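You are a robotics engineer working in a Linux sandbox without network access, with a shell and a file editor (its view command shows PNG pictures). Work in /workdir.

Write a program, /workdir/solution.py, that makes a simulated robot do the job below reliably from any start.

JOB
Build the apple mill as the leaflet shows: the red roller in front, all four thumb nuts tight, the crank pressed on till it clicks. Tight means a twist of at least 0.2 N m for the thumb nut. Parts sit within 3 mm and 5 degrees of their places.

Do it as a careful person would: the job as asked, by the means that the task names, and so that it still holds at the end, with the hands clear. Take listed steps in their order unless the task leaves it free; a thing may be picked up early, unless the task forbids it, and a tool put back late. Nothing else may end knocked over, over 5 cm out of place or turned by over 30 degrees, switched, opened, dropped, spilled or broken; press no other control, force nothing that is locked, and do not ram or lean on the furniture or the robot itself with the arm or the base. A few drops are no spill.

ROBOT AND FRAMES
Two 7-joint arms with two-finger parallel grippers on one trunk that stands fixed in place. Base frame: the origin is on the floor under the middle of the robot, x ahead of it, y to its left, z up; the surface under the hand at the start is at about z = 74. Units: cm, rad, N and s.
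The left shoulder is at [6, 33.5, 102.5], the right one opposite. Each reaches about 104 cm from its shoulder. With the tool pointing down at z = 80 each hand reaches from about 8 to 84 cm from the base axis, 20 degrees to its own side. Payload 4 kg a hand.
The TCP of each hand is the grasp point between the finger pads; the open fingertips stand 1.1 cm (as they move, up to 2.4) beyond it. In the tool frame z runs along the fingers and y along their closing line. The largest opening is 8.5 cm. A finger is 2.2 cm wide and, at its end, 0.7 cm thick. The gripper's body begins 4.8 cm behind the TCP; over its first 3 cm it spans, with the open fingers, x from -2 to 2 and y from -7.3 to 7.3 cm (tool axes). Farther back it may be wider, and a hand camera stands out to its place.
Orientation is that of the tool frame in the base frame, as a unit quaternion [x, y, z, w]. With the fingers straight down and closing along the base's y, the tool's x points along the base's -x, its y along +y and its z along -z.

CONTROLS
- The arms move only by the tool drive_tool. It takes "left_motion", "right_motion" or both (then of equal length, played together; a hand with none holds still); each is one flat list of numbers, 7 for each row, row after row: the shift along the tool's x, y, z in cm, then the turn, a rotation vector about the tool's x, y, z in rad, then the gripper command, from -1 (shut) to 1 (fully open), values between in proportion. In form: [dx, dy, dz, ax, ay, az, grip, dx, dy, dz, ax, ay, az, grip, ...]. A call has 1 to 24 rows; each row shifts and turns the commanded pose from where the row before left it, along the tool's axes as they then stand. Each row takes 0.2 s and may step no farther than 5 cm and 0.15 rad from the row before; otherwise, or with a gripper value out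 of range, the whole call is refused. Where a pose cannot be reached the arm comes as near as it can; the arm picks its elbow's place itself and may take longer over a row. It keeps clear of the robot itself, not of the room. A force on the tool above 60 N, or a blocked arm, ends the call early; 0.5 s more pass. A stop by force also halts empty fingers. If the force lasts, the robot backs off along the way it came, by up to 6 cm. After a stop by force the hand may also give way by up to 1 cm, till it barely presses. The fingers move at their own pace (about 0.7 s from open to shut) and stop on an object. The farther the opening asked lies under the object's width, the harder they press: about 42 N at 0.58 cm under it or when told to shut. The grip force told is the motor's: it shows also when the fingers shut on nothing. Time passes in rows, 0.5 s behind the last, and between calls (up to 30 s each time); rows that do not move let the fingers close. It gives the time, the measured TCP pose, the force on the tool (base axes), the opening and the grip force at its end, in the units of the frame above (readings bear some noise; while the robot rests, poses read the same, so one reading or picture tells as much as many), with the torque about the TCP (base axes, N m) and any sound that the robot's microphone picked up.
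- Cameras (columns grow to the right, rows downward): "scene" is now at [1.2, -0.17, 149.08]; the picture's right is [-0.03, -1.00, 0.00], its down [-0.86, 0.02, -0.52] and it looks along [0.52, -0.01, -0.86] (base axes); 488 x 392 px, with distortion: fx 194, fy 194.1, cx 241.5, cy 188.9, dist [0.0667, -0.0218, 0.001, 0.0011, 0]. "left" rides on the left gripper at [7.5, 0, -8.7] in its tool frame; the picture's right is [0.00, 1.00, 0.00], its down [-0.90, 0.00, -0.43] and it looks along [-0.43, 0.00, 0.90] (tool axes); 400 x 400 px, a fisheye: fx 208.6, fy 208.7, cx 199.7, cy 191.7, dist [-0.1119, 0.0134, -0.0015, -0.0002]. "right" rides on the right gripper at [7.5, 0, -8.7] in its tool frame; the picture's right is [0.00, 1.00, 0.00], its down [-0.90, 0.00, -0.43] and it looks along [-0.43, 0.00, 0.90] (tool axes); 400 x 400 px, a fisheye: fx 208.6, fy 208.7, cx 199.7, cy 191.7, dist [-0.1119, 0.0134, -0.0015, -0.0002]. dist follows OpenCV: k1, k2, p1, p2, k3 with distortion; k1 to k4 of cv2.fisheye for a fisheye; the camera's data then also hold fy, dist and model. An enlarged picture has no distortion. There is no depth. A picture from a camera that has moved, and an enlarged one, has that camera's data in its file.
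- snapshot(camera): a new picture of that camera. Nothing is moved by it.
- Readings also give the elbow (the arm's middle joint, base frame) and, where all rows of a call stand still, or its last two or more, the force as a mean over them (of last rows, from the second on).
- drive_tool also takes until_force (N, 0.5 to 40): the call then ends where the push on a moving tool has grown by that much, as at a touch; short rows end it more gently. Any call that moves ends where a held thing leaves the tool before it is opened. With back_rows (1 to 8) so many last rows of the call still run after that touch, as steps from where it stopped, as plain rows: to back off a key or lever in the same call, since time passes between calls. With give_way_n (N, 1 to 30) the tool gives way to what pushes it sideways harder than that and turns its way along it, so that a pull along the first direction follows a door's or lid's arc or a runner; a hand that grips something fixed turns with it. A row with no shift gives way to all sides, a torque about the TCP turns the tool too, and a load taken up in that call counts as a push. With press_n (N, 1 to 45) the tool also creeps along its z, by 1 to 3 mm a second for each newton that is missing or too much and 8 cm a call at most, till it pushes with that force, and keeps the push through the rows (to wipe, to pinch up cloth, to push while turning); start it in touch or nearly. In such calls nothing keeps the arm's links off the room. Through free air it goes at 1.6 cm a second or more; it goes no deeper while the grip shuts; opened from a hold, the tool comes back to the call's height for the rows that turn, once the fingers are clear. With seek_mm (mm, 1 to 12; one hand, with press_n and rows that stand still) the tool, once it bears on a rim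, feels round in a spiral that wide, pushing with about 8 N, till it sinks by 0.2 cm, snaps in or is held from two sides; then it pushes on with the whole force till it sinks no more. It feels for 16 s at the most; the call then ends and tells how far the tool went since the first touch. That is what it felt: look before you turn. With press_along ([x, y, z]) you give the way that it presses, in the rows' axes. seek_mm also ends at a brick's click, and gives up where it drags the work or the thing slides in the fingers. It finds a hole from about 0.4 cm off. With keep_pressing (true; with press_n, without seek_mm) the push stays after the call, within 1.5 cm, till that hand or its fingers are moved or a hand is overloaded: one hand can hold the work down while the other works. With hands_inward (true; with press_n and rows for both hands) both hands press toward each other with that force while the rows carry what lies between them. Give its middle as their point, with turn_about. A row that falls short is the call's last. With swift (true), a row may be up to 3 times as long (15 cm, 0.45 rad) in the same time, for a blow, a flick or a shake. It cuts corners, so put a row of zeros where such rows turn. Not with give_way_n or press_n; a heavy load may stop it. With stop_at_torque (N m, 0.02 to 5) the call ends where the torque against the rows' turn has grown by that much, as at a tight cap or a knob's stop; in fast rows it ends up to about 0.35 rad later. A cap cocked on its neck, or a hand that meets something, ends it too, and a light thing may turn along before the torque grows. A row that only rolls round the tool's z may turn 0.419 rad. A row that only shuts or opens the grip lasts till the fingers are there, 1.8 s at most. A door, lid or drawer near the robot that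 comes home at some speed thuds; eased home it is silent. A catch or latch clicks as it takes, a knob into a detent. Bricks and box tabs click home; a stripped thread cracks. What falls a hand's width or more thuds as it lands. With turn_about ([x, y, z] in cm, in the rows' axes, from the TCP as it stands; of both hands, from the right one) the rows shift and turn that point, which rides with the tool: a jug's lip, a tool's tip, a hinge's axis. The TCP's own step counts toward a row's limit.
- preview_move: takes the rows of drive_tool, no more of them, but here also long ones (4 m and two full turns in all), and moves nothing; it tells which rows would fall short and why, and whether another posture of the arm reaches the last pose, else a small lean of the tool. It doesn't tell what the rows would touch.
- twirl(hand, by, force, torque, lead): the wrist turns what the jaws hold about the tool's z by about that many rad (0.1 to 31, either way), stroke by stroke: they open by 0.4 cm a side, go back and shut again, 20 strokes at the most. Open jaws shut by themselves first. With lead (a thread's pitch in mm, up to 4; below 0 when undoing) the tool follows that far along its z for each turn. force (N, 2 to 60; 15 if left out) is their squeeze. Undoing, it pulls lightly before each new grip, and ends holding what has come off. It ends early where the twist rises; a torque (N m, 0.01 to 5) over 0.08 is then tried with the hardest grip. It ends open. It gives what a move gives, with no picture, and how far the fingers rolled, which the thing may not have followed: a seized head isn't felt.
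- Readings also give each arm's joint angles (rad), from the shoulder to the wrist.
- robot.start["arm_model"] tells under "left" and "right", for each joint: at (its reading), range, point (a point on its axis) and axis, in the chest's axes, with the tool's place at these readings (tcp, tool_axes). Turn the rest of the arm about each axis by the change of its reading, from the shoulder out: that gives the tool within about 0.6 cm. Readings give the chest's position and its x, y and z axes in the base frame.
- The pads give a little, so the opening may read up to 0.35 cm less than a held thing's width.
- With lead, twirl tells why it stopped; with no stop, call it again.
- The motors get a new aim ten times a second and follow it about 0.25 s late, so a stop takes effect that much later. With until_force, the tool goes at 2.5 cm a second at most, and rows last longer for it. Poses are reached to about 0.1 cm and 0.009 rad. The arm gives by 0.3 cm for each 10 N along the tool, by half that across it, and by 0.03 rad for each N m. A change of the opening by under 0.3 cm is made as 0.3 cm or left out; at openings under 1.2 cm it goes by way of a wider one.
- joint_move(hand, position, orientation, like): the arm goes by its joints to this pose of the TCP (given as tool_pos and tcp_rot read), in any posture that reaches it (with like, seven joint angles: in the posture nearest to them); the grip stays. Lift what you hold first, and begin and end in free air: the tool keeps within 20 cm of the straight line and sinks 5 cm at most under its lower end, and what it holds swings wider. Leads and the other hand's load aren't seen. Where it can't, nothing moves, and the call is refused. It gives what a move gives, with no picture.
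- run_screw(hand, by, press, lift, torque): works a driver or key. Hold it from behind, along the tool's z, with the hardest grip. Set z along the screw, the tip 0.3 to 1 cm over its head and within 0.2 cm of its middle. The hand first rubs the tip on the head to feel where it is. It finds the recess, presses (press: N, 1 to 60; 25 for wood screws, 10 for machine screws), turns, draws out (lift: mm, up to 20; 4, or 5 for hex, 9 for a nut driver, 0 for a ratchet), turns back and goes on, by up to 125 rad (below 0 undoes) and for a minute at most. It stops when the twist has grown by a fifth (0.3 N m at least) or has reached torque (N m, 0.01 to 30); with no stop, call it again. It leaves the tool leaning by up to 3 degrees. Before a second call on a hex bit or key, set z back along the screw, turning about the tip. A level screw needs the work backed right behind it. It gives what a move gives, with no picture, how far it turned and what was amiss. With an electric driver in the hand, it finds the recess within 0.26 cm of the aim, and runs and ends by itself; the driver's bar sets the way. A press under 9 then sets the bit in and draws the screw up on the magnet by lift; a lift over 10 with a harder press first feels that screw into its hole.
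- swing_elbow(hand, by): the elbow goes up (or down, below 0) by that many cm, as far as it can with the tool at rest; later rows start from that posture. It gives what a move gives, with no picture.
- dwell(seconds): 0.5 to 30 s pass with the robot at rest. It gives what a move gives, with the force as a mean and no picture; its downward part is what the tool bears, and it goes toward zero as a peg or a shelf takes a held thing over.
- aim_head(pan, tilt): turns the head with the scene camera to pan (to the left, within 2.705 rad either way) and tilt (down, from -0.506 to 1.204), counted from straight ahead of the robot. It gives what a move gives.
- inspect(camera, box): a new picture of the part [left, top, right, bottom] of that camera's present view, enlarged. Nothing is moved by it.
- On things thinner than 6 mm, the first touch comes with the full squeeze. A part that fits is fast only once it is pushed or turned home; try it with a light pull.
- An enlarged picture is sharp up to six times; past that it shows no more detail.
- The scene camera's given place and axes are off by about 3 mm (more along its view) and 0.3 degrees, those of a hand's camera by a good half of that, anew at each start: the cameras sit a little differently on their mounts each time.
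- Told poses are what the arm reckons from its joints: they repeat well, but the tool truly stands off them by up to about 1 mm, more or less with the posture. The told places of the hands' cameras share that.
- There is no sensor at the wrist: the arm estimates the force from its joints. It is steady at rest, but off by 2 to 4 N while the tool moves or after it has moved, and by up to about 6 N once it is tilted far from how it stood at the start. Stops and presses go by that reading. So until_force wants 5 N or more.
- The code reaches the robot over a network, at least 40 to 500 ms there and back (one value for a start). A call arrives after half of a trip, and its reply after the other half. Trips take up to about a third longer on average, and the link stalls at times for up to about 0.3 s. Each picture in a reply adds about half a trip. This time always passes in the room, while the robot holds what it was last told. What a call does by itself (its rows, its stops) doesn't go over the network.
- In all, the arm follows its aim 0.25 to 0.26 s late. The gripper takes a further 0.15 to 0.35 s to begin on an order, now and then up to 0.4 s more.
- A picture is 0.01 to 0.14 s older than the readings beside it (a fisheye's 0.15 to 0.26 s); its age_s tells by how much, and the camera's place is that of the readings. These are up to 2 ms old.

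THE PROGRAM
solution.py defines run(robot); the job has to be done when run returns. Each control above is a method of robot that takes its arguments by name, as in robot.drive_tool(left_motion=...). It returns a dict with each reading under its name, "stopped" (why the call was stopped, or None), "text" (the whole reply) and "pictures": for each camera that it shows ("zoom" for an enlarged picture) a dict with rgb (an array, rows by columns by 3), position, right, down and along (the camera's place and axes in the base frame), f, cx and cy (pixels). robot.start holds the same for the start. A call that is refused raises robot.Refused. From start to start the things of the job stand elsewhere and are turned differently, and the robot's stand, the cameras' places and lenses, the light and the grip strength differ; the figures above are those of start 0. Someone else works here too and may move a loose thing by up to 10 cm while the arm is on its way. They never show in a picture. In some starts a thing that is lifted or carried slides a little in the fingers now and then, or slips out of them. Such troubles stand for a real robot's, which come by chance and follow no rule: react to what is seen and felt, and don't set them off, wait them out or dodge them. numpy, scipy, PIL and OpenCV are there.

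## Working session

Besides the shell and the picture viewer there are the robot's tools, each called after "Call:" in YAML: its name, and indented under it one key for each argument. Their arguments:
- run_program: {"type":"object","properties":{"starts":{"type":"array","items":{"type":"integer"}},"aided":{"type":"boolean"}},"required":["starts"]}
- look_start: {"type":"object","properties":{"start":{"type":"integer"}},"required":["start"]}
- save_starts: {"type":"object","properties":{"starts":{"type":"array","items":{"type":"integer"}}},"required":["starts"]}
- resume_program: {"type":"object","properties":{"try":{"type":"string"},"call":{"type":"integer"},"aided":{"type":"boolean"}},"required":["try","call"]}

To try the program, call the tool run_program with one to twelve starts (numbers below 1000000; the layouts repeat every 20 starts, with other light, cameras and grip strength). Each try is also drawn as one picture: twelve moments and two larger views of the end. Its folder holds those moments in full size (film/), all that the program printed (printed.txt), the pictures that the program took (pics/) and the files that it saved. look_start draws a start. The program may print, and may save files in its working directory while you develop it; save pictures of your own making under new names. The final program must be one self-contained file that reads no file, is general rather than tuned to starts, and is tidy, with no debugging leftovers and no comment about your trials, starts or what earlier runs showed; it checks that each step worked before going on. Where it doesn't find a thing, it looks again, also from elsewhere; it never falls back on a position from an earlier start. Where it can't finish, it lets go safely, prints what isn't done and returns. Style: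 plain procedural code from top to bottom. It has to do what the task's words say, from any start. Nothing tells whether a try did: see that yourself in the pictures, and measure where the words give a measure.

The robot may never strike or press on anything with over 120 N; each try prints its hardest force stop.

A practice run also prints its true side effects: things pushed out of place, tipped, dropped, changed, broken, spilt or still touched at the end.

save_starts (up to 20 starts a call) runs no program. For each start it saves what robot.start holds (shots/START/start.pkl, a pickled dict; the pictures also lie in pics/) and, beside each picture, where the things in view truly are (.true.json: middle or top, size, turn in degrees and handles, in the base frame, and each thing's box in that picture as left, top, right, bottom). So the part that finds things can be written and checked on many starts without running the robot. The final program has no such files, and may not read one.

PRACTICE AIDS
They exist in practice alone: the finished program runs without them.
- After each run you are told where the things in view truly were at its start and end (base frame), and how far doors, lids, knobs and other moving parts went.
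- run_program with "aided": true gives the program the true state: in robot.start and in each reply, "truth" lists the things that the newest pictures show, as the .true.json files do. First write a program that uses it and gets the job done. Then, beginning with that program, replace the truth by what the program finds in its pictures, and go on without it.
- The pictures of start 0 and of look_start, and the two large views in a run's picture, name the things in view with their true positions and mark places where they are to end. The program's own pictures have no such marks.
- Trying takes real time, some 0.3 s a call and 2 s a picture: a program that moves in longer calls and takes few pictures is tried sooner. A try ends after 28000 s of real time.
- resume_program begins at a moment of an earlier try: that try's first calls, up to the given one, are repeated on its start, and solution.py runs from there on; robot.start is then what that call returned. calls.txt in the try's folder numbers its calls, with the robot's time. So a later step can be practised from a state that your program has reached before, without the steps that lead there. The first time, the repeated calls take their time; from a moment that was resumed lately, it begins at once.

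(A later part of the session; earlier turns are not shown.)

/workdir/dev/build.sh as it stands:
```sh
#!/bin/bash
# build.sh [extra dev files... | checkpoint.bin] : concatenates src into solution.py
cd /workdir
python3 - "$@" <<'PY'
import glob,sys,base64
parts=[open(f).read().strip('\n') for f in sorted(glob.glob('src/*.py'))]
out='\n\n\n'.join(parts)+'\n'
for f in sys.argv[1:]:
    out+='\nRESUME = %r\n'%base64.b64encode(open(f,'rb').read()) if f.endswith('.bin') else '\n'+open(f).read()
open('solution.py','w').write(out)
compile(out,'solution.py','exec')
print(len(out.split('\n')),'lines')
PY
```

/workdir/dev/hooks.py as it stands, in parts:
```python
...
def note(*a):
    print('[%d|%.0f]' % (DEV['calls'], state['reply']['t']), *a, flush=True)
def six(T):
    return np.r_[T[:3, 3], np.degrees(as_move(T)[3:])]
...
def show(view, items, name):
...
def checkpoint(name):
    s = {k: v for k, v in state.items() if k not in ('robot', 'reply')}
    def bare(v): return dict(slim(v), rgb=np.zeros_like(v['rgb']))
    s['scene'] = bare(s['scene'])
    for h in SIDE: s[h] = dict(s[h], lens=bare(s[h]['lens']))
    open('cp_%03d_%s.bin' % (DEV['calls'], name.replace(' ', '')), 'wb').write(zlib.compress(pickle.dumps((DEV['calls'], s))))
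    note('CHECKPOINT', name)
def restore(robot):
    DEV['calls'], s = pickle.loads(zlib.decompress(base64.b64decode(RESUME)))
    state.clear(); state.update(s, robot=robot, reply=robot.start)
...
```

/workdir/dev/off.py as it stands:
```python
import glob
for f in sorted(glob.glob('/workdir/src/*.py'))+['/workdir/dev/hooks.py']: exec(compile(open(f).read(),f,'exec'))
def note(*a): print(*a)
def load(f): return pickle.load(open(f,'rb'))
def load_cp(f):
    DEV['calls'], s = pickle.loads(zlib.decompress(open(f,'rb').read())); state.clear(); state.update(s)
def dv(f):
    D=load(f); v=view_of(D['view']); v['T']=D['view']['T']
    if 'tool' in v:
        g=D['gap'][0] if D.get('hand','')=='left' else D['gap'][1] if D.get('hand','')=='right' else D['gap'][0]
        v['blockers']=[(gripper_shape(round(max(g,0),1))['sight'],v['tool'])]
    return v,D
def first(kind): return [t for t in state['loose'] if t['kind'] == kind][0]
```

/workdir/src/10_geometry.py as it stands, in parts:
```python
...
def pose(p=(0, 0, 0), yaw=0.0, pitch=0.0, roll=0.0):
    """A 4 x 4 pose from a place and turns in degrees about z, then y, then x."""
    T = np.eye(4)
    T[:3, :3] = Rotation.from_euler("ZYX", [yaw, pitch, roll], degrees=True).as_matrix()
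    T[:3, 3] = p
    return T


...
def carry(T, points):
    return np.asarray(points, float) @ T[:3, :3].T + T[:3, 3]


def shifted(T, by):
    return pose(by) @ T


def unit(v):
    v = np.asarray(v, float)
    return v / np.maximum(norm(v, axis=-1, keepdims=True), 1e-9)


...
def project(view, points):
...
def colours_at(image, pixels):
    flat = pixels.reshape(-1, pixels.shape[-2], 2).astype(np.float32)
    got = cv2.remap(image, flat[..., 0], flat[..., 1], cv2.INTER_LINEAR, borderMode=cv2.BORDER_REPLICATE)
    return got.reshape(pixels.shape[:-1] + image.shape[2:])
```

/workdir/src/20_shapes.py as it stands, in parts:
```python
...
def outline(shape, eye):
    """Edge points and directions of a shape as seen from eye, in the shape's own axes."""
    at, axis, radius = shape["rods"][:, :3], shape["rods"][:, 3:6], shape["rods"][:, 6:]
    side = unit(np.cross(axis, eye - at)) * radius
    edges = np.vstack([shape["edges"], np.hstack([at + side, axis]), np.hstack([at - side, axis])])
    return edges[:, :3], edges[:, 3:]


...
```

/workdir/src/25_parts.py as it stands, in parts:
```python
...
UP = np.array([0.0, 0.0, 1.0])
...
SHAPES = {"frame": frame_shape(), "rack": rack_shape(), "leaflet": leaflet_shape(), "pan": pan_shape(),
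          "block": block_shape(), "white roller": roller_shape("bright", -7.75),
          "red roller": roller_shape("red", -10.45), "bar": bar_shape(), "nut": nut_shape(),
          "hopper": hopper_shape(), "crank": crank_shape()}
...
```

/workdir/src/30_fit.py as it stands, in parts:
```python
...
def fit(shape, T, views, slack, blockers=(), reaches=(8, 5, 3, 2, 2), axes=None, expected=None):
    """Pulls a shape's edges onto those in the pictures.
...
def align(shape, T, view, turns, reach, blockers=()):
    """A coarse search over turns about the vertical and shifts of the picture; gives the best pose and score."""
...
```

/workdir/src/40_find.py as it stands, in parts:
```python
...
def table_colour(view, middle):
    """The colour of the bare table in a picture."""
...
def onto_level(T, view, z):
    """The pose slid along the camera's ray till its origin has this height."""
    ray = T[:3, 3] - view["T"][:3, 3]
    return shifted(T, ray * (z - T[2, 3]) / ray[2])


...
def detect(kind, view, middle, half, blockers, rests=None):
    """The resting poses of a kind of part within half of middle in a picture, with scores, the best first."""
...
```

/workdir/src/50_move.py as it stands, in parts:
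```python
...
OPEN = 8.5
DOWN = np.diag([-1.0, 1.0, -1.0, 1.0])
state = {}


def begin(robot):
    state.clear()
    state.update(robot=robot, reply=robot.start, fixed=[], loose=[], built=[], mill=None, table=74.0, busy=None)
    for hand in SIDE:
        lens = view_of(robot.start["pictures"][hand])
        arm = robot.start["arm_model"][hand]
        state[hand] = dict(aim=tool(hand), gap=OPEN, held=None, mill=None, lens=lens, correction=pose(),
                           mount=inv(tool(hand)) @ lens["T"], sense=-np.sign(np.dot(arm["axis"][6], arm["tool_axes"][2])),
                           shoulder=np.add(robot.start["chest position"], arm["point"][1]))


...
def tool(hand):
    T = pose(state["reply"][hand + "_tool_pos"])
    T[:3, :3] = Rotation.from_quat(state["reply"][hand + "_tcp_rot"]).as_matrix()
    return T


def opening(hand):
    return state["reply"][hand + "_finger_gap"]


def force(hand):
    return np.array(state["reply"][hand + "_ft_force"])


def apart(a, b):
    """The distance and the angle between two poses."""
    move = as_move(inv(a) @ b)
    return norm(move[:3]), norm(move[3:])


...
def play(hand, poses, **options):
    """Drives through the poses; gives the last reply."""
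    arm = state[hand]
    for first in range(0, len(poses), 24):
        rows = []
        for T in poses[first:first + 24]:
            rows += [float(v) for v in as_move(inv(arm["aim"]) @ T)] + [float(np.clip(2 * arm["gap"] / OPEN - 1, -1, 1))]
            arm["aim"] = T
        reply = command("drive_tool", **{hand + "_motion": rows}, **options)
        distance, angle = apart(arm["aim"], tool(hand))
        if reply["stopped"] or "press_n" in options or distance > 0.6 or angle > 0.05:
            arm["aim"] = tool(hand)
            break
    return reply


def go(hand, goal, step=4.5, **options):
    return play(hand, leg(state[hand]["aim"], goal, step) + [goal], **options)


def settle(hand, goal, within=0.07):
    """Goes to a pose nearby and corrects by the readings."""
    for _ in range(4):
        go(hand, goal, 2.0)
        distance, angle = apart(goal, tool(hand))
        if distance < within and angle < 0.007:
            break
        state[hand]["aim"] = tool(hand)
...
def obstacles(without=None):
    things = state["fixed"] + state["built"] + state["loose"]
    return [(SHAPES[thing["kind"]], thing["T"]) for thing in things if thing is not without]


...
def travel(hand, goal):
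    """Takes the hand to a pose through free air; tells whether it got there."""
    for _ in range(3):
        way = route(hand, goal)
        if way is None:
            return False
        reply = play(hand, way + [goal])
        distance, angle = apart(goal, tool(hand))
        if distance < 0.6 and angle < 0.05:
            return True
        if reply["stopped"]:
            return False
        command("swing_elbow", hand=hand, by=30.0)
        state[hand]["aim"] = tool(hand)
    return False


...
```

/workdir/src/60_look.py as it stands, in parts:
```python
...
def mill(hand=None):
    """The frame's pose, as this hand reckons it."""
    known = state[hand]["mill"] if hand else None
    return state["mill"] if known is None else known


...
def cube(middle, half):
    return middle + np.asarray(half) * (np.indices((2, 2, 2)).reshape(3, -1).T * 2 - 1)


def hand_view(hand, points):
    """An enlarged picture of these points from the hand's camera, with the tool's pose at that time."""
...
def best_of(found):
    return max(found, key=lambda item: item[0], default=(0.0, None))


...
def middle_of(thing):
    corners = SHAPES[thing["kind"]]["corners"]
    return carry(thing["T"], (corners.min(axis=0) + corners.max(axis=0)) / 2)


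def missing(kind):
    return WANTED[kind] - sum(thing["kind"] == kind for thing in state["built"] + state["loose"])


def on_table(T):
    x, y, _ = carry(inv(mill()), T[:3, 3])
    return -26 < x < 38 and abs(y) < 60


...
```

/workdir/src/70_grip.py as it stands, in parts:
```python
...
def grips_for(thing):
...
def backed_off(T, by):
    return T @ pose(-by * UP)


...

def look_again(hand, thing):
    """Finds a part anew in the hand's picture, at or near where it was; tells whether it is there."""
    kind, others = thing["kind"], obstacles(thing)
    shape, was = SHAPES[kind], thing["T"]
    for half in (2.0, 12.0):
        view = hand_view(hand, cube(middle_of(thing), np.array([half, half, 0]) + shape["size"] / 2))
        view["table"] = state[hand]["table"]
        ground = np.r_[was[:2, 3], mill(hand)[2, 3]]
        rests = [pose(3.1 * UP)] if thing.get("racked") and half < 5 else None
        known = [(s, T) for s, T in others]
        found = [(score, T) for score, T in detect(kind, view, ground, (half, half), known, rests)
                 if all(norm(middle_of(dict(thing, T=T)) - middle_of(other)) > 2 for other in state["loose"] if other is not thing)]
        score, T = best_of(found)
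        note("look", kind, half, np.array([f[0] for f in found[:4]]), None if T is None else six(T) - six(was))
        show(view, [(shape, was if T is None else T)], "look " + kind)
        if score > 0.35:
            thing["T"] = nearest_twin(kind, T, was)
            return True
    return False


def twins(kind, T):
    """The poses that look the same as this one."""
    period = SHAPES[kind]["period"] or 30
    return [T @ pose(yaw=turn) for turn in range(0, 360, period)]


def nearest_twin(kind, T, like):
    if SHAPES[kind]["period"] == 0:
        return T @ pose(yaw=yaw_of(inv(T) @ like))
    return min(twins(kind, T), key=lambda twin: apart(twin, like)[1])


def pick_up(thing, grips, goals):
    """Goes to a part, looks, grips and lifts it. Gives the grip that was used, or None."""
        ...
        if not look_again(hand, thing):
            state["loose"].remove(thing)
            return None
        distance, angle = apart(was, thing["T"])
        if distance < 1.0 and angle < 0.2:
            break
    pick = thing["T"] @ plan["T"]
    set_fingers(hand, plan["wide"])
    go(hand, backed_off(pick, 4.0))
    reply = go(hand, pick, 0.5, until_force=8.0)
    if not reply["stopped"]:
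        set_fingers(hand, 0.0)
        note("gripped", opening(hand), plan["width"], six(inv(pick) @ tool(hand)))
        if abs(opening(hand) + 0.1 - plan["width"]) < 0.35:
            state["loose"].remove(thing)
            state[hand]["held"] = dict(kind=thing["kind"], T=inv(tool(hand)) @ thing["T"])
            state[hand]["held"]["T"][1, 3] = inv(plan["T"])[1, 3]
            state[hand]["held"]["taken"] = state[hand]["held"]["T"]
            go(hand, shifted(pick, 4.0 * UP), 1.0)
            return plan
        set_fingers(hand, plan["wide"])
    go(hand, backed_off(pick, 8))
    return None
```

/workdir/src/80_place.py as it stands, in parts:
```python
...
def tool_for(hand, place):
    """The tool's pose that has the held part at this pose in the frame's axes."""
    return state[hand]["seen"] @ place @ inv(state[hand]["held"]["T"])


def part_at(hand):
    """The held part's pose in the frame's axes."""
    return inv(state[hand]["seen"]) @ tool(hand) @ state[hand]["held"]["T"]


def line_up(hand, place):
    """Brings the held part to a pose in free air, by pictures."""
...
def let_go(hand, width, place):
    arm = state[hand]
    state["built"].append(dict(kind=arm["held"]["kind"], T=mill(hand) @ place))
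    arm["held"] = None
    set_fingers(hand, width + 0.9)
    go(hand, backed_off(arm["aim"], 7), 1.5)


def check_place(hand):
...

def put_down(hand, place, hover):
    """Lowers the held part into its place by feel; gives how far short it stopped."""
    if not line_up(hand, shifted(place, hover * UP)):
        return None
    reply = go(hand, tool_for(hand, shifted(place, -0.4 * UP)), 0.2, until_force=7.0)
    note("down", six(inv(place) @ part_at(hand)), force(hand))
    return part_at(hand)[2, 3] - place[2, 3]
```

View /workdir/pics/a.png

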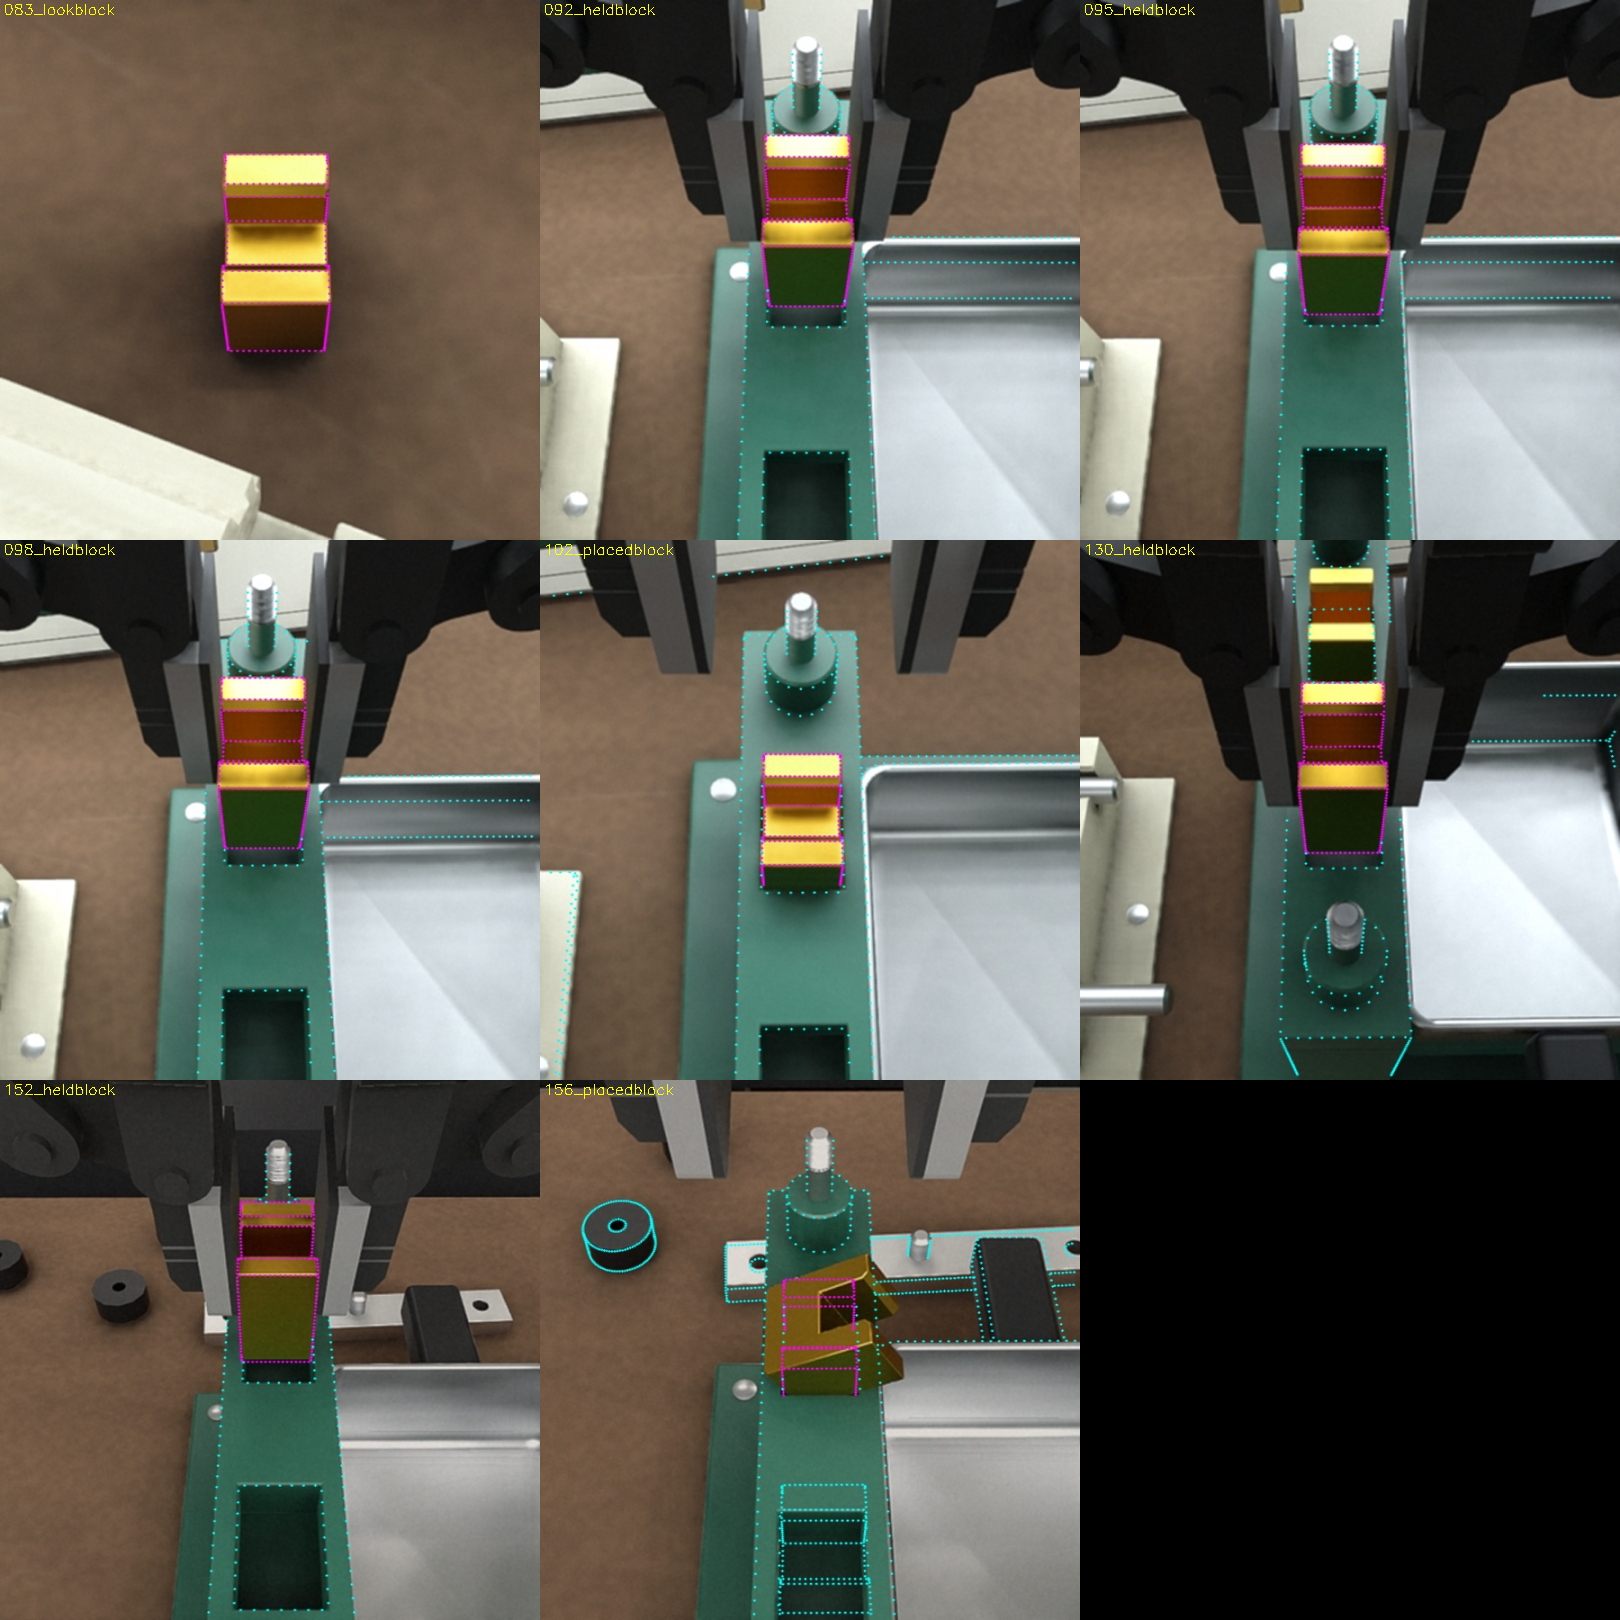

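```bash
cd /workdir; python3 - <<'E'
p='/workdir/src/50_move.py'; s=open(p).read()
s=s.replace('''state = {}

''','''state = {}


class Mishap(Exception):
    """A step did not work; the message tells what was seen or felt."""

''',1)
s=s.replace('''        distance, angle = apart(arm["aim"], tool(hand))
        if reply["stopped"] or "press_n" in options or distance > 0.6 or angle > 0.05:
            arm["aim"] = tool(hand)
            break
    return reply
''','''        distance, angle = apart(arm["aim"], tool(hand))
        astray = reply["stopped"] or "press_n" in options or distance > 0.6 or angle > 0.05
        if astray:
            arm["aim"] = tool(hand)
        check_hold(hand)
        if astray:
            break
    return reply


def check_hold(hand):
    """Notes a held part as loose again if the fingers have lost it."""
    held = state[hand]["held"]
    if held and ("left the tool" in str(state["reply"]["stopped"]) or opening(hand) < held["width"] / 2):
        state[hand]["held"] = None
        state["lost"] = dict(kind=held["kind"], T=tool(hand) @ held["T"])
        raise Mishap("the " + held["kind"] + " slipped out of the fingers")
''')
s=s.replace("busy=None)","busy=None, lost=None)")
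open(p,'w').write(s)
p='/workdir/src/70_grip.py'; s=open(p).read()
s=s.replace('''dict(kind=thing["kind"], T=inv(tool(hand)) @ thing["T"])''','''dict(kind=thing["kind"], T=inv(tool(hand)) @ thing["T"], width=plan["width"])''')
s=s.replace('''    go(hand, backed_off(pick, 4.0))
''','''    go(hand, backed_off(pick, 4.0))
    note("pre", six(inv(backed_off(pick, 4.0)) @ tool(hand)), np.array(state["reply"][hand + "_joint angles"]))
''')
s=s.replace('''six(inv(pick) @ tool(hand)))
        if abs''','''six(inv(pick) @ tool(hand)), np.array(state["reply"][hand + "_joint angles"]))
        if abs''')
open(p,'w').write(s)
p='/workdir/src/80_place.py'; s=open(p).read()
a=s.index('def put_down(')
s=s[:a]+'''def short_of(hand, place, way):
    return (place - part_at(hand))[:3, 3] @ way


def press(hand, way, newtons, **options):
    """Pushes along a direction of the frame's axes."""
    along = tool(hand)[:3, :3].T @ mill(hand)[:3, :3] @ way
    play(hand, [state[hand]["aim"]] * 2, press_n=newtons, press_along=[float(v) for v in along], **options)


def put_down(hand, place, hover, bias=(0, 0, 0)):
    """Lowers the held part into its place by feel; gives how far short it stopped."""
    if not line_up(hand, shifted(place, hover * UP + bias)):
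        return None
    go(hand, tool_for(hand, shifted(place, -0.4 * UP + bias)), 0.2, until_force=7.0)
    note("down", six(inv(place) @ part_at(hand)), force(hand))
    if short_of(hand, place, -UP) > 0.2:
        press(hand, -UP, 10.0, seek_mm=4.0)
        note("seek", six(inv(place) @ part_at(hand)), force(hand))
    return short_of(hand, place, -UP)
'''
open(p,'w').write(s)
E
cat > dev/r2.py <<'E'
def first(kind): return [t for t in state['loose'] if t['kind'] == kind][0]
def do(kind, place, goals, hover, bias=(0,0,0)):
    for k in range(3):
        thing = first(kind)
        try:
            plan = pick_up(thing, grips_for(thing), [mill() @ T for T in goals]); hand = plan['hand']
            place = min(goals, key=lambda T: apart(mill() @ T, plan['goal'])[1])
            short = put_down(hand, place, hover, np.array(bias))
            assert short < 0.25
            let_go(hand, plan['width'], place); check_place(hand)
            checkpoint(kind); return
        except Mishap as e:
            note('MISHAP', e); state['loose'].insert(0, thing); state[state['busy']]['gap'] = OPEN
            go(state['busy'], shifted(tool(state['busy']), 6 * UP))
def run(robot):
    restore(robot)
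    first('block')['T'] = first('block')['T'] @ inv(SHAPES['block']['rests'][3])
    for (x, y), bias in zip(((2.6, 6.4), (2.6, -6.4), (-2.6, 6.4), (-2.6, -6.4)), ((0,0,0),(0.15,0,0),(0.1,0.15,0),(0,-0.2,0))):
        place = pose((x, y, 9.7))
        do('block', place, twins('block', place), 1.9, bias)
    place = pose((2.6, 0, 11.6)); do('white roller', place, twins('white roller', place), 1.9)
    place = pose((-2.6, 0, 11.6)); do('red roller', place, [place @ pose(pitch=p) for p in (-45, 45)], 1.9)
    for y in (6.4, -6.4):
        place = pose((0, y, 12.3)); do('bar', place, twins('bar', place), 2.5)
E
dev/build.sh dev/hooks.py dev/r2.py runs/010_start0/cp_081_pan.bin
```

```text
1260 lines
```

Call:
resume_program:
  try: "010_start0"
  call: 81

```text
start 0: the program crashed; ended at 272 s after 84 calls; force stops 0; side effects: none; picture: runs/012_start0/film.png
truly, at the start (base frame, cm): pulp pan middle [42.9, 48.1, 76.5], turned 82.0 degrees; bearing block middle [29.3, 6.8, 75.3], turned 75.0 degrees; bearing block middle [57.8, 21.9, 75.3], turned 111.0 degrees; bearing block middle [33.9, 18.7, 75.3], turned 157.0 degrees; bearing block middle [46.3, -10.2, 75.3], turned -137.0 degrees; drive roller middle [44.1, 24.1, 77.1], turned 180.0 degrees; idle roller middle [51.9, 25.5, 77.1], turned 0.0 degrees; clamp bar middle [35.1, 0.6, 75.0], turned -177.0 degrees; clamp bar middle [62.5, -20.5, 75.0], turned 86.0 degrees; apple hopper middle [47.2, -44.7, 78.8], turned -152.0 degrees; thumb nut middle [34.2, -11.1, 74.8], turned -112.0 degrees; thumb nut middle [31.8, -17.9, 74.8], turned -103.0 degrees; thumb nut middle [51.3, -16.1, 74.8], turned -105.0 degrees; thumb nut middle [28.5, -8.7, 74.8], turned -78.0 degrees; mill crank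 middle [44.7, -27.7, 75.1], turned -161.0 degrees; mill leaflet middle [73.5, 26.4, 87.3], turned -82.0 degrees
truly, at the end (base frame, cm): pulp pan middle [46.8, 3.0, 77.3], turned -90.0 degrees; bearing block middle [46.4, 9.4, 85.0], turned 90.0 degrees; bearing block middle [51.6, 9.4, 85.0], turned 90.0 degrees; bearing block middle [51.6, -3.4, 85.0], turned 90.0 degrees; bearing block middle [46.4, -3.4, 85.0], turned -91.0 degrees; drive roller middle [44.1, 24.1, 77.1], turned 180.0 degrees; idle roller middle [51.9, 25.5, 77.1], turned 0.0 degrees; clamp bar middle [35.1, 0.6, 75.0], turned -177.0 degrees; clamp bar middle [62.5, -20.5, 75.0], turned 86.0 degrees; apple hopper middle [47.2, -44.7, 78.8], turned -152.0 degrees; thumb nut middle [34.2, -11.1, 74.8], turned -112.0 degrees; thumb nut middle [31.8, -17.9, 74.8], turned -103.0 degrees; thumb nut middle [51.3, -16.1, 74.8], turned -105.0 degrees; thumb nut middle [28.5, -8.7, 74.8], turned -78.0 degrees; mill crank middle [44.7, -27.7, 75.1], turned -161.0 degrees; mill leaflet middle [73.5, 26.4, 87.3], turned -82.0 degrees
9]
[140|222]     drive_tool | the left tool went since the first touch: [0.0, -0.16, -1.3] / stopped in row 2 (left hand): it sank and bears again, or is held from two sides; the commanded pose is now the measured one
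[140|222] seek [ 0.1  -0.02 -0.02  0.29  0.01 -0.08] [1.9 2.5 1.3]
[143|226] placed block 0.89 214 [ 0.04 -0.02  0.01  0.13  1.32  0.01]
[143|226] CHECKPOINT block
[143|226] plan block right [ -0.62   0.     4.11   0.   165.     0.  ] 4.0
[146|236] look block 2.0 [0.83 0.68 0.32 0.17] [ 0.02  0.03 -0.02  0.   -0.   -1.41]
[148|239] pre [ 0.2  -0.    0.11 -0.04  0.07  0.06] [ 0.96  1.01  1.18  1.69 -1.1   1.42 -0.31]
[150|243] gripped 1.61 1.6 [ 0.26  0.03  0.09 -0.04  0.07  0.06] [ 0.97  1.07  1.13  1.72 -1.17  1.36 -0.28]
[153|247] held 0.76 197 [ 0.02 -0.02 -0.    0.08 -0.38 -0.35] frame 0.78 126 [-0.06 -0.02  0.01] -0.02
[153|247] off [-0.22  0.14 -0.12 -0.23 -0.02  0.08]
[156|250] held 0.73 199 [ 0.01  0.01  0.    0.01 -0.21  0.1 ] frame 0.8 118 [-0.07 -0.03  0.01] -0.03
[156|250] off [-0.02  0.03 -0.02  0.25 -0.11 -0.07]
[157|252]     drive_tool | stopped in row 7 (right hand): TOUCH
[157|252] down [ 0.01  0.28  1.34  0.27 -0.23 -0.18] [ 2.4 -0.1  0.4]
[158|259]     drive_tool | the right tool went since the first touch: [0.03, 0.19, -1.15] / stopped in row 2 (right hand): it sank and bears again, or is held from two sides; the commanded pose is now the measured one
[158|259] seek [-0.03 -0.    0.18 -0.61 -0.11 -0.52] [1.  0.2 0.2]
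[161|262] placed block 0.85 207 [ 0.03  0.03  0.06  0.19 -0.85 -0.49]
[161|262] CHECKPOINT block
[161|262] plan white roller left [   0.      0.      1.15  127.28 -127.28   -0.  ] 6.15
[164|272] look white roller 2.0 [] None
[165|272] look white roller 12.0 [] None
Traceback (most recent call last):
  File "solution.py", line 1254, in run
    place = pose((2.6, 0, 11.6)); do('white roller', place, twins('white roller', place), 1.9)
                                  ~~^^^^^^^^^^^^^^^^^^^^^^^^^^^^^^^^^^^^^^^^^^^^^^^^^^^^^^^^^^
  File "solution.py", line 1239, in do
    plan = pick_up(thing, grips_for(thing), [mill() @ T for T in goals]); hand = plan['hand']
                                                                                 ~~~~^^^^^^^^
TypeError: 'NoneType' object is not subscriptable
```

```bash
cd /workdir; grep -v -e ' held ' -e ' off ' runs/012_start0/printed.txt | cut -c1-330 | head -70
```

```text
[81|128] plan block left [  0.     0.     3.95   0.   180.     0.  ] 4.0
[83|132] look block 2.0 [0.76 0.64 0.44 0.13] [ 0.15 -0.02 -0.    0.    0.   -0.66]
[85|135] pre [-0.42 -0.22 -0.07 -0.01  0.69  0.28] [-0.15  0.89 -0.66  1.46  0.58  1.01  2.15]
[87|139] gripped 1.61 1.6 [-0.46 -0.19 -0.06 -0.01  0.69  0.17] [-0.14  0.94 -0.62  1.49  0.62  0.93  2.12]
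[90|146]     swing_elbow | left hand out of reach, approached as far as the arm can: row 1
[100|156]     drive_tool | stopped in row 11 (left hand): TOUCH
[100|156] down [ 0.04 -0.05  0.15 -0.23 -0.26 -0.1 ] [ 4.5 -0.5 -1. ]
[103|160] placed block 0.91 214 [ 0.01  0.02  0.02 -0.19  1.03 -0.26]
[103|160] CHECKPOINT block
[103|160] plan block left [  0.     0.     3.95   0.   180.     0.  ] 4.0
[105|165] look block 2.0 [0.86 0.74 0.34 0.09] [ 0.07  0.07 -0.    0.    0.    0.18]
[107|168] pre [-0.03  0.1  -0.07 -0.06  0.09  0.26] [ 0.5   0.42  0.04  2.26 -0.04  0.47  1.57]
[109|172] gripped 1.61 1.6 [ 0.02  0.08 -0.14  0.04  0.16 -0.32] [ 0.48  0.53  0.02  2.29 -0.04  0.32  1.56]
[125|190]     drive_tool | stopped in row 7 (left hand): TOUCH
[125|190] down [ 0.18 -0.05  1.37  0.1   0.   -0.16] [2.8 0.  0.2]
[126|195] seek [-0.13 -0.04  0.13 -0.01 -0.46 -0.62] [ 4.1  1.2 -0.1]
[129|198] placed block 0.91 212 [ 0.03 -0.03  0.01  0.4   0.88 -0.21]
[129|198] CHECKPOINT block
[129|198] plan block left [  0.     0.     3.95   0.   180.     0.  ] 4.0
[131|203] look block 2.0 [0.69 0.62 0.46 0.1 ] [  0.12   0.03  -0.     0.    -0.   179.34]
[133|207] pre [ 0.01 -0.02 -0.   -0.03 -0.23 -0.27] [ 0.64  0.5  -0.27  2.13  0.26  0.54  2.29]
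[135|211] gripped 1.61 1.6 [-0.01 -0.03  0.04 -0.01 -0.12  0.19] [ 0.68  0.59 -0.22  2.16  0.32  0.41  2.24]
[139|218]     drive_tool | stopped in row 6 (left hand): TOUCH
[139|218] down [ 0.11  0.12  1.28 -0.17  0.01 -0.08] [ 3.1 -0.7  0.9]
[140|222] seek [ 0.1  -0.02 -0.02  0.29  0.01 -0.08] [1.9 2.5 1.3]
[143|226] placed block 0.89 214 [ 0.04 -0.02  0.01  0.13  1.32  0.01]
[143|226] CHECKPOINT block
[143|226] plan block right [ -0.62   0.     4.11   0.   165.     0.  ] 4.0
[146|236] look block 2.0 [0.83 0.68 0.32 0.17] [ 0.02  0.03 -0.02  0.   -0.   -1.41]
[148|239] pre [ 0.2  -0.    0.11 -0.04  0.07  0.06] [ 0.96  1.01  1.18  1.69 -1.1   1.42 -0.31]
[150|243] gripped 1.61 1.6 [ 0.26  0.03  0.09 -0.04  0.07  0.06] [ 0.97  1.07  1.13  1.72 -1.17  1.36 -0.28]
[157|252]     drive_tool | stopped in row 7 (right hand): TOUCH
[157|252] down [ 0.01  0.28  1.34  0.27 -0.23 -0.18] [ 2.4 -0.1  0.4]
[158|259] seek [-0.03 -0.    0.18 -0.61 -0.11 -0.52] [1.  0.2 0.2]
[161|262] placed block 0.85 207 [ 0.03  0.03  0.06  0.19 -0.85 -0.49]
[161|262] CHECKPOINT block
[161|262] plan white roller left [   0.      0.      1.15  127.28 -127.28   -0.  ] 6.15
[164|272] look white roller 2.0 [] None
[165|272] look white roller 12.0 [] None
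Traceback (most recent call last):
  File "solution.py", line 1254, in run
    place = pose((2.6, 0, 11.6)); do('white roller', place, twins('white roller', place), 1.9)
                                  ~~^^^^^^^^^^^^^^^^^^^^^^^^^^^^^^^^^^^^^^^^^^^^^^^^^^^^^^^^^^
  File "solution.py", line 1239, in do
    plan = pick_up(thing, grips_for(thing), [mill() @ T for T in goals]); hand = plan['hand']
                                                                                 ~~~~^^^^^^^^
TypeError: 'NoneType' object is not subscriptable
```

```bash
cd /workdir; cat > dev/t5.py <<'E'
exec(open('/workdir/dev/off.py').read())
load_cp('/workdir/runs/012_start0/cp_161_block.bin')
ims=[]
for f in ('164_lookwhiteroller','165_lookwhiteroller'):
    v,D=dv(f'/workdir/runs/012_start0/{f}.pkl'); v['table']=state['left']['table']
    ims+= [cv2.imread(f'/workdir/runs/012_start0/{f}.jpg')]
    L=np.log((v['image']+4)/v['table'])
    T=D['items'][0][1]; px=project(v,carry(T,[(0,y,2.3) for y in (-3,0,3)]+[(1.6,y,1.6) for y in (-3,0,3)]+[(-1.6,y,1.6) for y in (-3,0,3)]))
    c=colours_at(L.astype(np.float32),px[None])[0]; print(np.c_[c[:,1],c[:,0]-c[:,1],c[:,1]-c[:,2]], v['table'], table_colour(v,mill()[:3,3]))
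cv2.imwrite('/workdir/pics/a.png',np.hstack(ims))
E
python3 dev/t5.py
```

```text
[[ 0.72 -0.19 -0.1 ]
 [ 0.73 -0.19 -0.11]
 [ 0.68 -0.18 -0.1 ]
 [ 0.77 -0.19 -0.21]
 [ 0.78 -0.19 -0.2 ]
 [ 0.78 -0.19 -0.2 ]
 [ 0.78 -0.19 -0.17]
 [ 0.78 -0.19 -0.13]
 [ 0.77 -0.19 -0.12]] [143.51 118.92  97.05] [137.37 112.32  90.58]
[[ 0.77 -0.19 -0.15]
 [ 0.76 -0.19 -0.15]
 [ 0.78 -0.19 -0.16]
 [ 0.78 -0.19 -0.2 ]
 [ 0.78 -0.19 -0.2 ]
 [ 0.78 -0.19 -0.2 ]
 [ 0.64 -0.16 -0.11]
 [ 0.68 -0.17 -0.11]
 [ 0.67 -0.17 -0.11]] [143.51 118.92  97.05] [153.29 127.14 104.62]
```

View /workdir/pics/a.png

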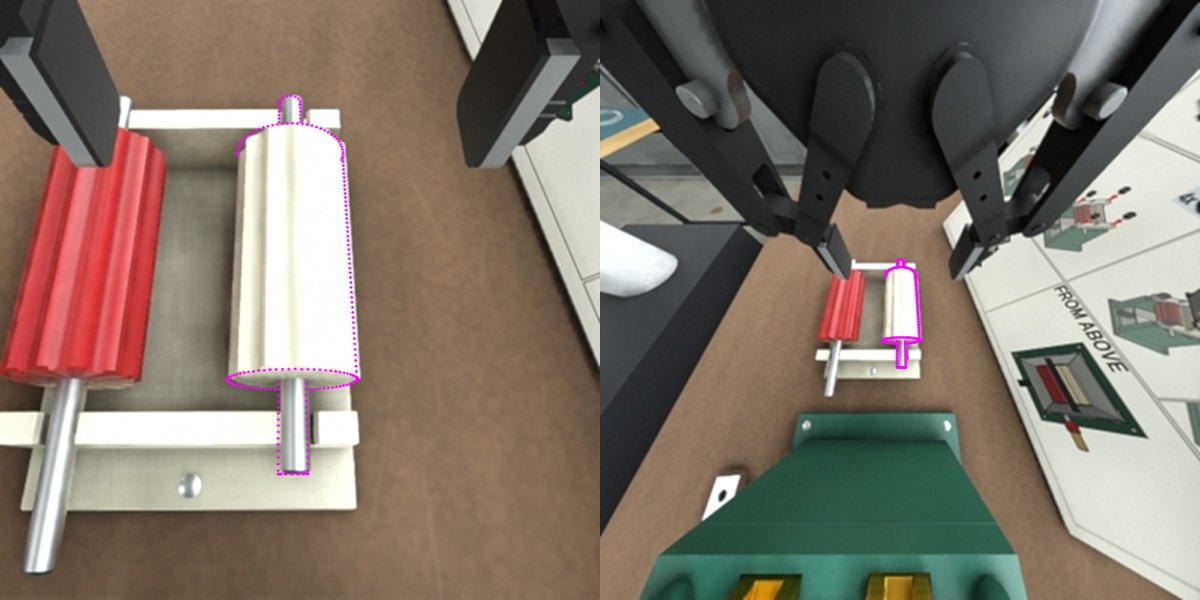

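```bash
cd /workdir; python3 - <<'E'
p='/workdir/src/20_shapes.py'; s=open(p).read()
s=s.replace('''    side = unit(np.cross(axis, eye - at)) * radius
    edges = np.vstack([shape["edges"], np.hstack([at + side, axis]), np.hstack([at - side, axis])])
''','''    across = np.cross(axis, eye - at)
    near = np.minimum(radius / (norm(across, axis=1, keepdims=True) + 1e-9), 1.0)
    at = at + radius * near * np.cross(unit(across), axis)
    side = radius * np.sqrt(1 - near ** 2) * unit(across)
    edges = np.vstack([shape["edges"], np.hstack([at + side, axis]), np.hstack([at - side, axis])])
''')
open(p,'w').write(s)
p='/workdir/src/50_move.py'; s=open(p).read()
a=s.index('        distance, angle = apart(arm["aim"], tool(hand))\n        astray'); b=s.index('def check_hold')
s=s[:a]+'''        distance, angle = apart(arm["aim"], tool(hand))
        if "on the row's line" in reply["text"]:
            arm["aim"] = shifted(arm["aim"], (tool(hand) - arm["aim"])[:3, 3])
        elif reply["stopped"] or "press_n" in options or distance > 0.15 or angle > 0.01:
            arm["aim"] = tool(hand)
        check_hold(hand)
        if reply["stopped"] or distance > 2.0 or angle > 0.1:
            break
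    return reply


'''+s[b:]
s=s.replace('''        if distance < 0.6 and angle < 0.05:
            return True
''','''        if distance < 1.5 and angle < 0.05 and not reply["stopped"]:
            if distance > 0.15 or angle > 0.01:
                go(hand, goal)
            return apart(goal, tool(hand))[0] < 0.5
''')
open(p,'w').write(s)
p='/workdir/src/70_grip.py'; s=open(p).read()
a=s.index('def look_again'); b=s.index('def twins')
s=s[:a]+'''def look_again(hand, thing):
    """Finds a part anew in the hand's picture, at or near where it was; tells whether it is there."""
    kind, others = thing["kind"], obstacles(thing)
    shape, was = SHAPES[kind], thing["T"]
    for half in (2.0, 12.0):
        view = hand_view(hand, cube(middle_of(thing), np.array([half, half, 0]) + shape["size"] / 2))
        view["table"] = state[hand]["table"]
        if thing.get("racked") and half < 5:
            T, _ = align(shape, was, view, (-1, 0, 1), 12, others)
            T, score, _ = fit(shape, onto_level(T, view, mill(hand)[2, 3] + 3.1), [view], (0.3, 0.3, 0.02, 1e-3, 1e-3, 0.02), others)
            found = [(score, T)]
        else:
            found = detect(kind, view, np.r_[was[:2, 3], mill(hand)[2, 3]], (half, half), others)
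        score, T = best_of([(score, T) for score, T in found if is_new(dict(kind=kind, T=T), thing)])
        note("look", kind, half, np.array([f[0] for f in found[:4]]), None if T is None else six(T) - six(was))
        show(view, [(shape, was if T is None else T)], "look " + kind)
        if score > 0.35:
            thing["T"] = nearest_twin(kind, T, was)
            return True
    return False


'''+s[b:]
open(p,'w').write(s)
p='/workdir/src/60_look.py'; s=open(p).read()
s=s.replace('''def on_table(T):
    x, y, _ = carry(inv(mill()), T[:3, 3])
    return -26 < x < 38 and abs(y) < 60
''','''def is_new(thing, instead_of=None):
    """Whether a find lies on the table and is none of the parts that are known already."""
    x, y, _ = carry(inv(mill()), thing["T"][:3, 3])
    known = [other for other in state["loose"] if other is not instead_of]
    return -26 < x < 38 and abs(y) < 60 and all(norm(middle_of(thing) - middle_of(other)) > 2 for other in known)
''')
s=s.replace('''missing(kind) > 0 and on_table(T) and \\
                all(norm(middle_of(thing) - middle_of(other)) > 2 for other in state["loose"]):''','''missing(kind) > 0 and is_new(thing):''')
open(p,'w').write(s)
p='/workdir/dev/r2.py'; s=open(p).read()
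a=s.index("    first('block')['T']"); b=s.index("    place = pose((2.6, 0, 11.6))")
s=s[:a]+s[b:]
open(p,'w').write(s)
E
dev/build.sh dev/hooks.py dev/r2.py runs/012_start0/cp_161_block.bin
```

```text
1264 lines
```

Call:
resume_program:
  try: "012_start0"
  call: 161

```text
start 0: the program crashed; ended at 297 s after 8 calls; force stops 0; side effects: none; picture: runs/013_start0/film.png
truly, at the start (base frame, cm): pulp pan middle [42.9, 48.1, 76.5], turned 82.0 degrees; bearing block middle [29.3, 6.8, 75.3], turned 75.0 degrees; bearing block middle [57.8, 21.9, 75.3], turned 111.0 degrees; bearing block middle [33.9, 18.7, 75.3], turned 157.0 degrees; bearing block middle [46.3, -10.2, 75.3], turned -137.0 degrees; drive roller middle [44.1, 24.1, 77.1], turned 180.0 degrees; idle roller middle [51.9, 25.5, 77.1], turned 0.0 degrees; clamp bar middle [35.1, 0.6, 75.0], turned -177.0 degrees; clamp bar middle [62.5, -20.5, 75.0], turned 86.0 degrees; apple hopper middle [47.2, -44.7, 78.8], turned -152.0 degrees; thumb nut middle [34.2, -11.1, 74.8], turned -112.0 degrees; thumb nut middle [31.8, -17.9, 74.8], turned -103.0 degrees; thumb nut middle [51.3, -16.1, 74.8], turned -105.0 degrees; thumb nut middle [28.5, -8.7, 74.8], turned -78.0 degrees; mill crank middle [44.7, -27.7, 75.1], turned -161.0 degrees; mill leaflet middle [73.5, 26.4, 87.3], turned -82.0 degrees
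truly, at the end (base frame, cm): pulp pan middle [46.8, 3.0, 77.3], turned -90.0 degrees; bearing block middle [29.3, 6.8, 75.3], turned 75.0 degrees; bearing block middle [51.6, 9.4, 85.0], turned 90.0 degrees; bearing block middle [30.1, 22.1, 74.8], turned 141.0 degrees; bearing block middle [46.4, -3.4, 85.0], turned -89.0 degrees; drive roller middle [44.1, 24.1, 77.1], turned 180.0 degrees; idle roller middle [51.9, 25.5, 77.1], turned 0.0 degrees; clamp bar middle [35.1, 0.6, 75.0], turned -177.0 degrees; clamp bar middle [62.5, -20.5, 75.0], turned 86.0 degrees; apple hopper middle [47.2, -44.7, 78.8], turned -152.0 degrees; thumb nut middle [34.2, -11.1, 74.8], turned -112.0 degrees; thumb nut middle [31.8, -17.9, 74.8], turned -103.0 degrees; thumb nut middle [51.3, -16.1, 74.8], turned -105.0 degrees; thumb nut middle [28.5, -8.7, 74.8], turned -78.0 degrees; mill crank middle [44.7, -27.7, 75.1], turned -161.0 degrees
[161|276] plan white roller left [   0.      0.      1.15  127.28 -127.28   -0.  ] 6.15
[165|289]     swing_elbow | left hand out of reach, approached as far as the arm can: row 1
[166|294]     drive_tool | left hand out of reach, approached as far as the arm can: row 5 (row 5: the arm would meet the robot's body; short by 1.1 cm and 0.017 rad)
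[167|294]     swing_elbow | left hand out of reach, approached as far as the arm can: row 1
[168|296]     drive_tool | left hand out of reach, approached as far as the arm can: row 2 (row 2: the arm would meet the robot's body; short by 4.5 cm and 0.07 rad)
[169|297]     swing_elbow | left hand out of reach, approached as far as the arm can: row 1
Traceback (most recent call last):
  File "solution.py", line 1258, in run
    place = pose((2.6, 0, 11.6)); do('white roller', place, twins('white roller', place), 1.9)
                                  ~~^^^^^^^^^^^^^^^^^^^^^^^^^^^^^^^^^^^^^^^^^^^^^^^^^^^^^^^^^^
  File "solution.py", line 1247, in do
    plan = pick_up(thing, grips_for(thing), [mill() @ T for T in goals]); hand = plan['hand']
                                                                                 ~~~~^^^^^^^^
TypeError: 'NoneType' object is not subscriptable
```

```bash
cd /workdir; cat runs/013_start0/printed.txt | cut -c1-230 | head -50
```

```text
[161|276] plan white roller left [   0.      0.      1.15  127.28 -127.28   -0.  ] 6.15
[165|289]     swing_elbow | left hand out of reach, approached as far as the arm can: row 1
[166|294]     drive_tool | left hand out of reach, approached as far as the arm can: row 5 (row 5: the arm would meet the robot's body; short by 1.1 cm and 0.017 rad)
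[167|294]     swing_elbow | left hand out of reach, approached as far as the arm can: row 1
[168|296]     drive_tool | left hand out of reach, approached as far as the arm can: row 2 (row 2: the arm would meet the robot's body; short by 4.5 cm and 0.07 rad)
[169|297]     swing_elbow | left hand out of reach, approached as far as the arm can: row 1
Traceback (most recent call last):
  File "solution.py", line 1258, in run
    place = pose((2.6, 0, 11.6)); do('white roller', place, twins('white roller', place), 1.9)
                                  ~~^^^^^^^^^^^^^^^^^^^^^^^^^^^^^^^^^^^^^^^^^^^^^^^^^^^^^^^^^^
  File "solution.py", line 1247, in do
    plan = pick_up(thing, grips_for(thing), [mill() @ T for T in goals]); hand = plan['hand']
                                                                                 ~~~~^^^^^^^^
TypeError: 'NoneType' object is not subscriptable
```

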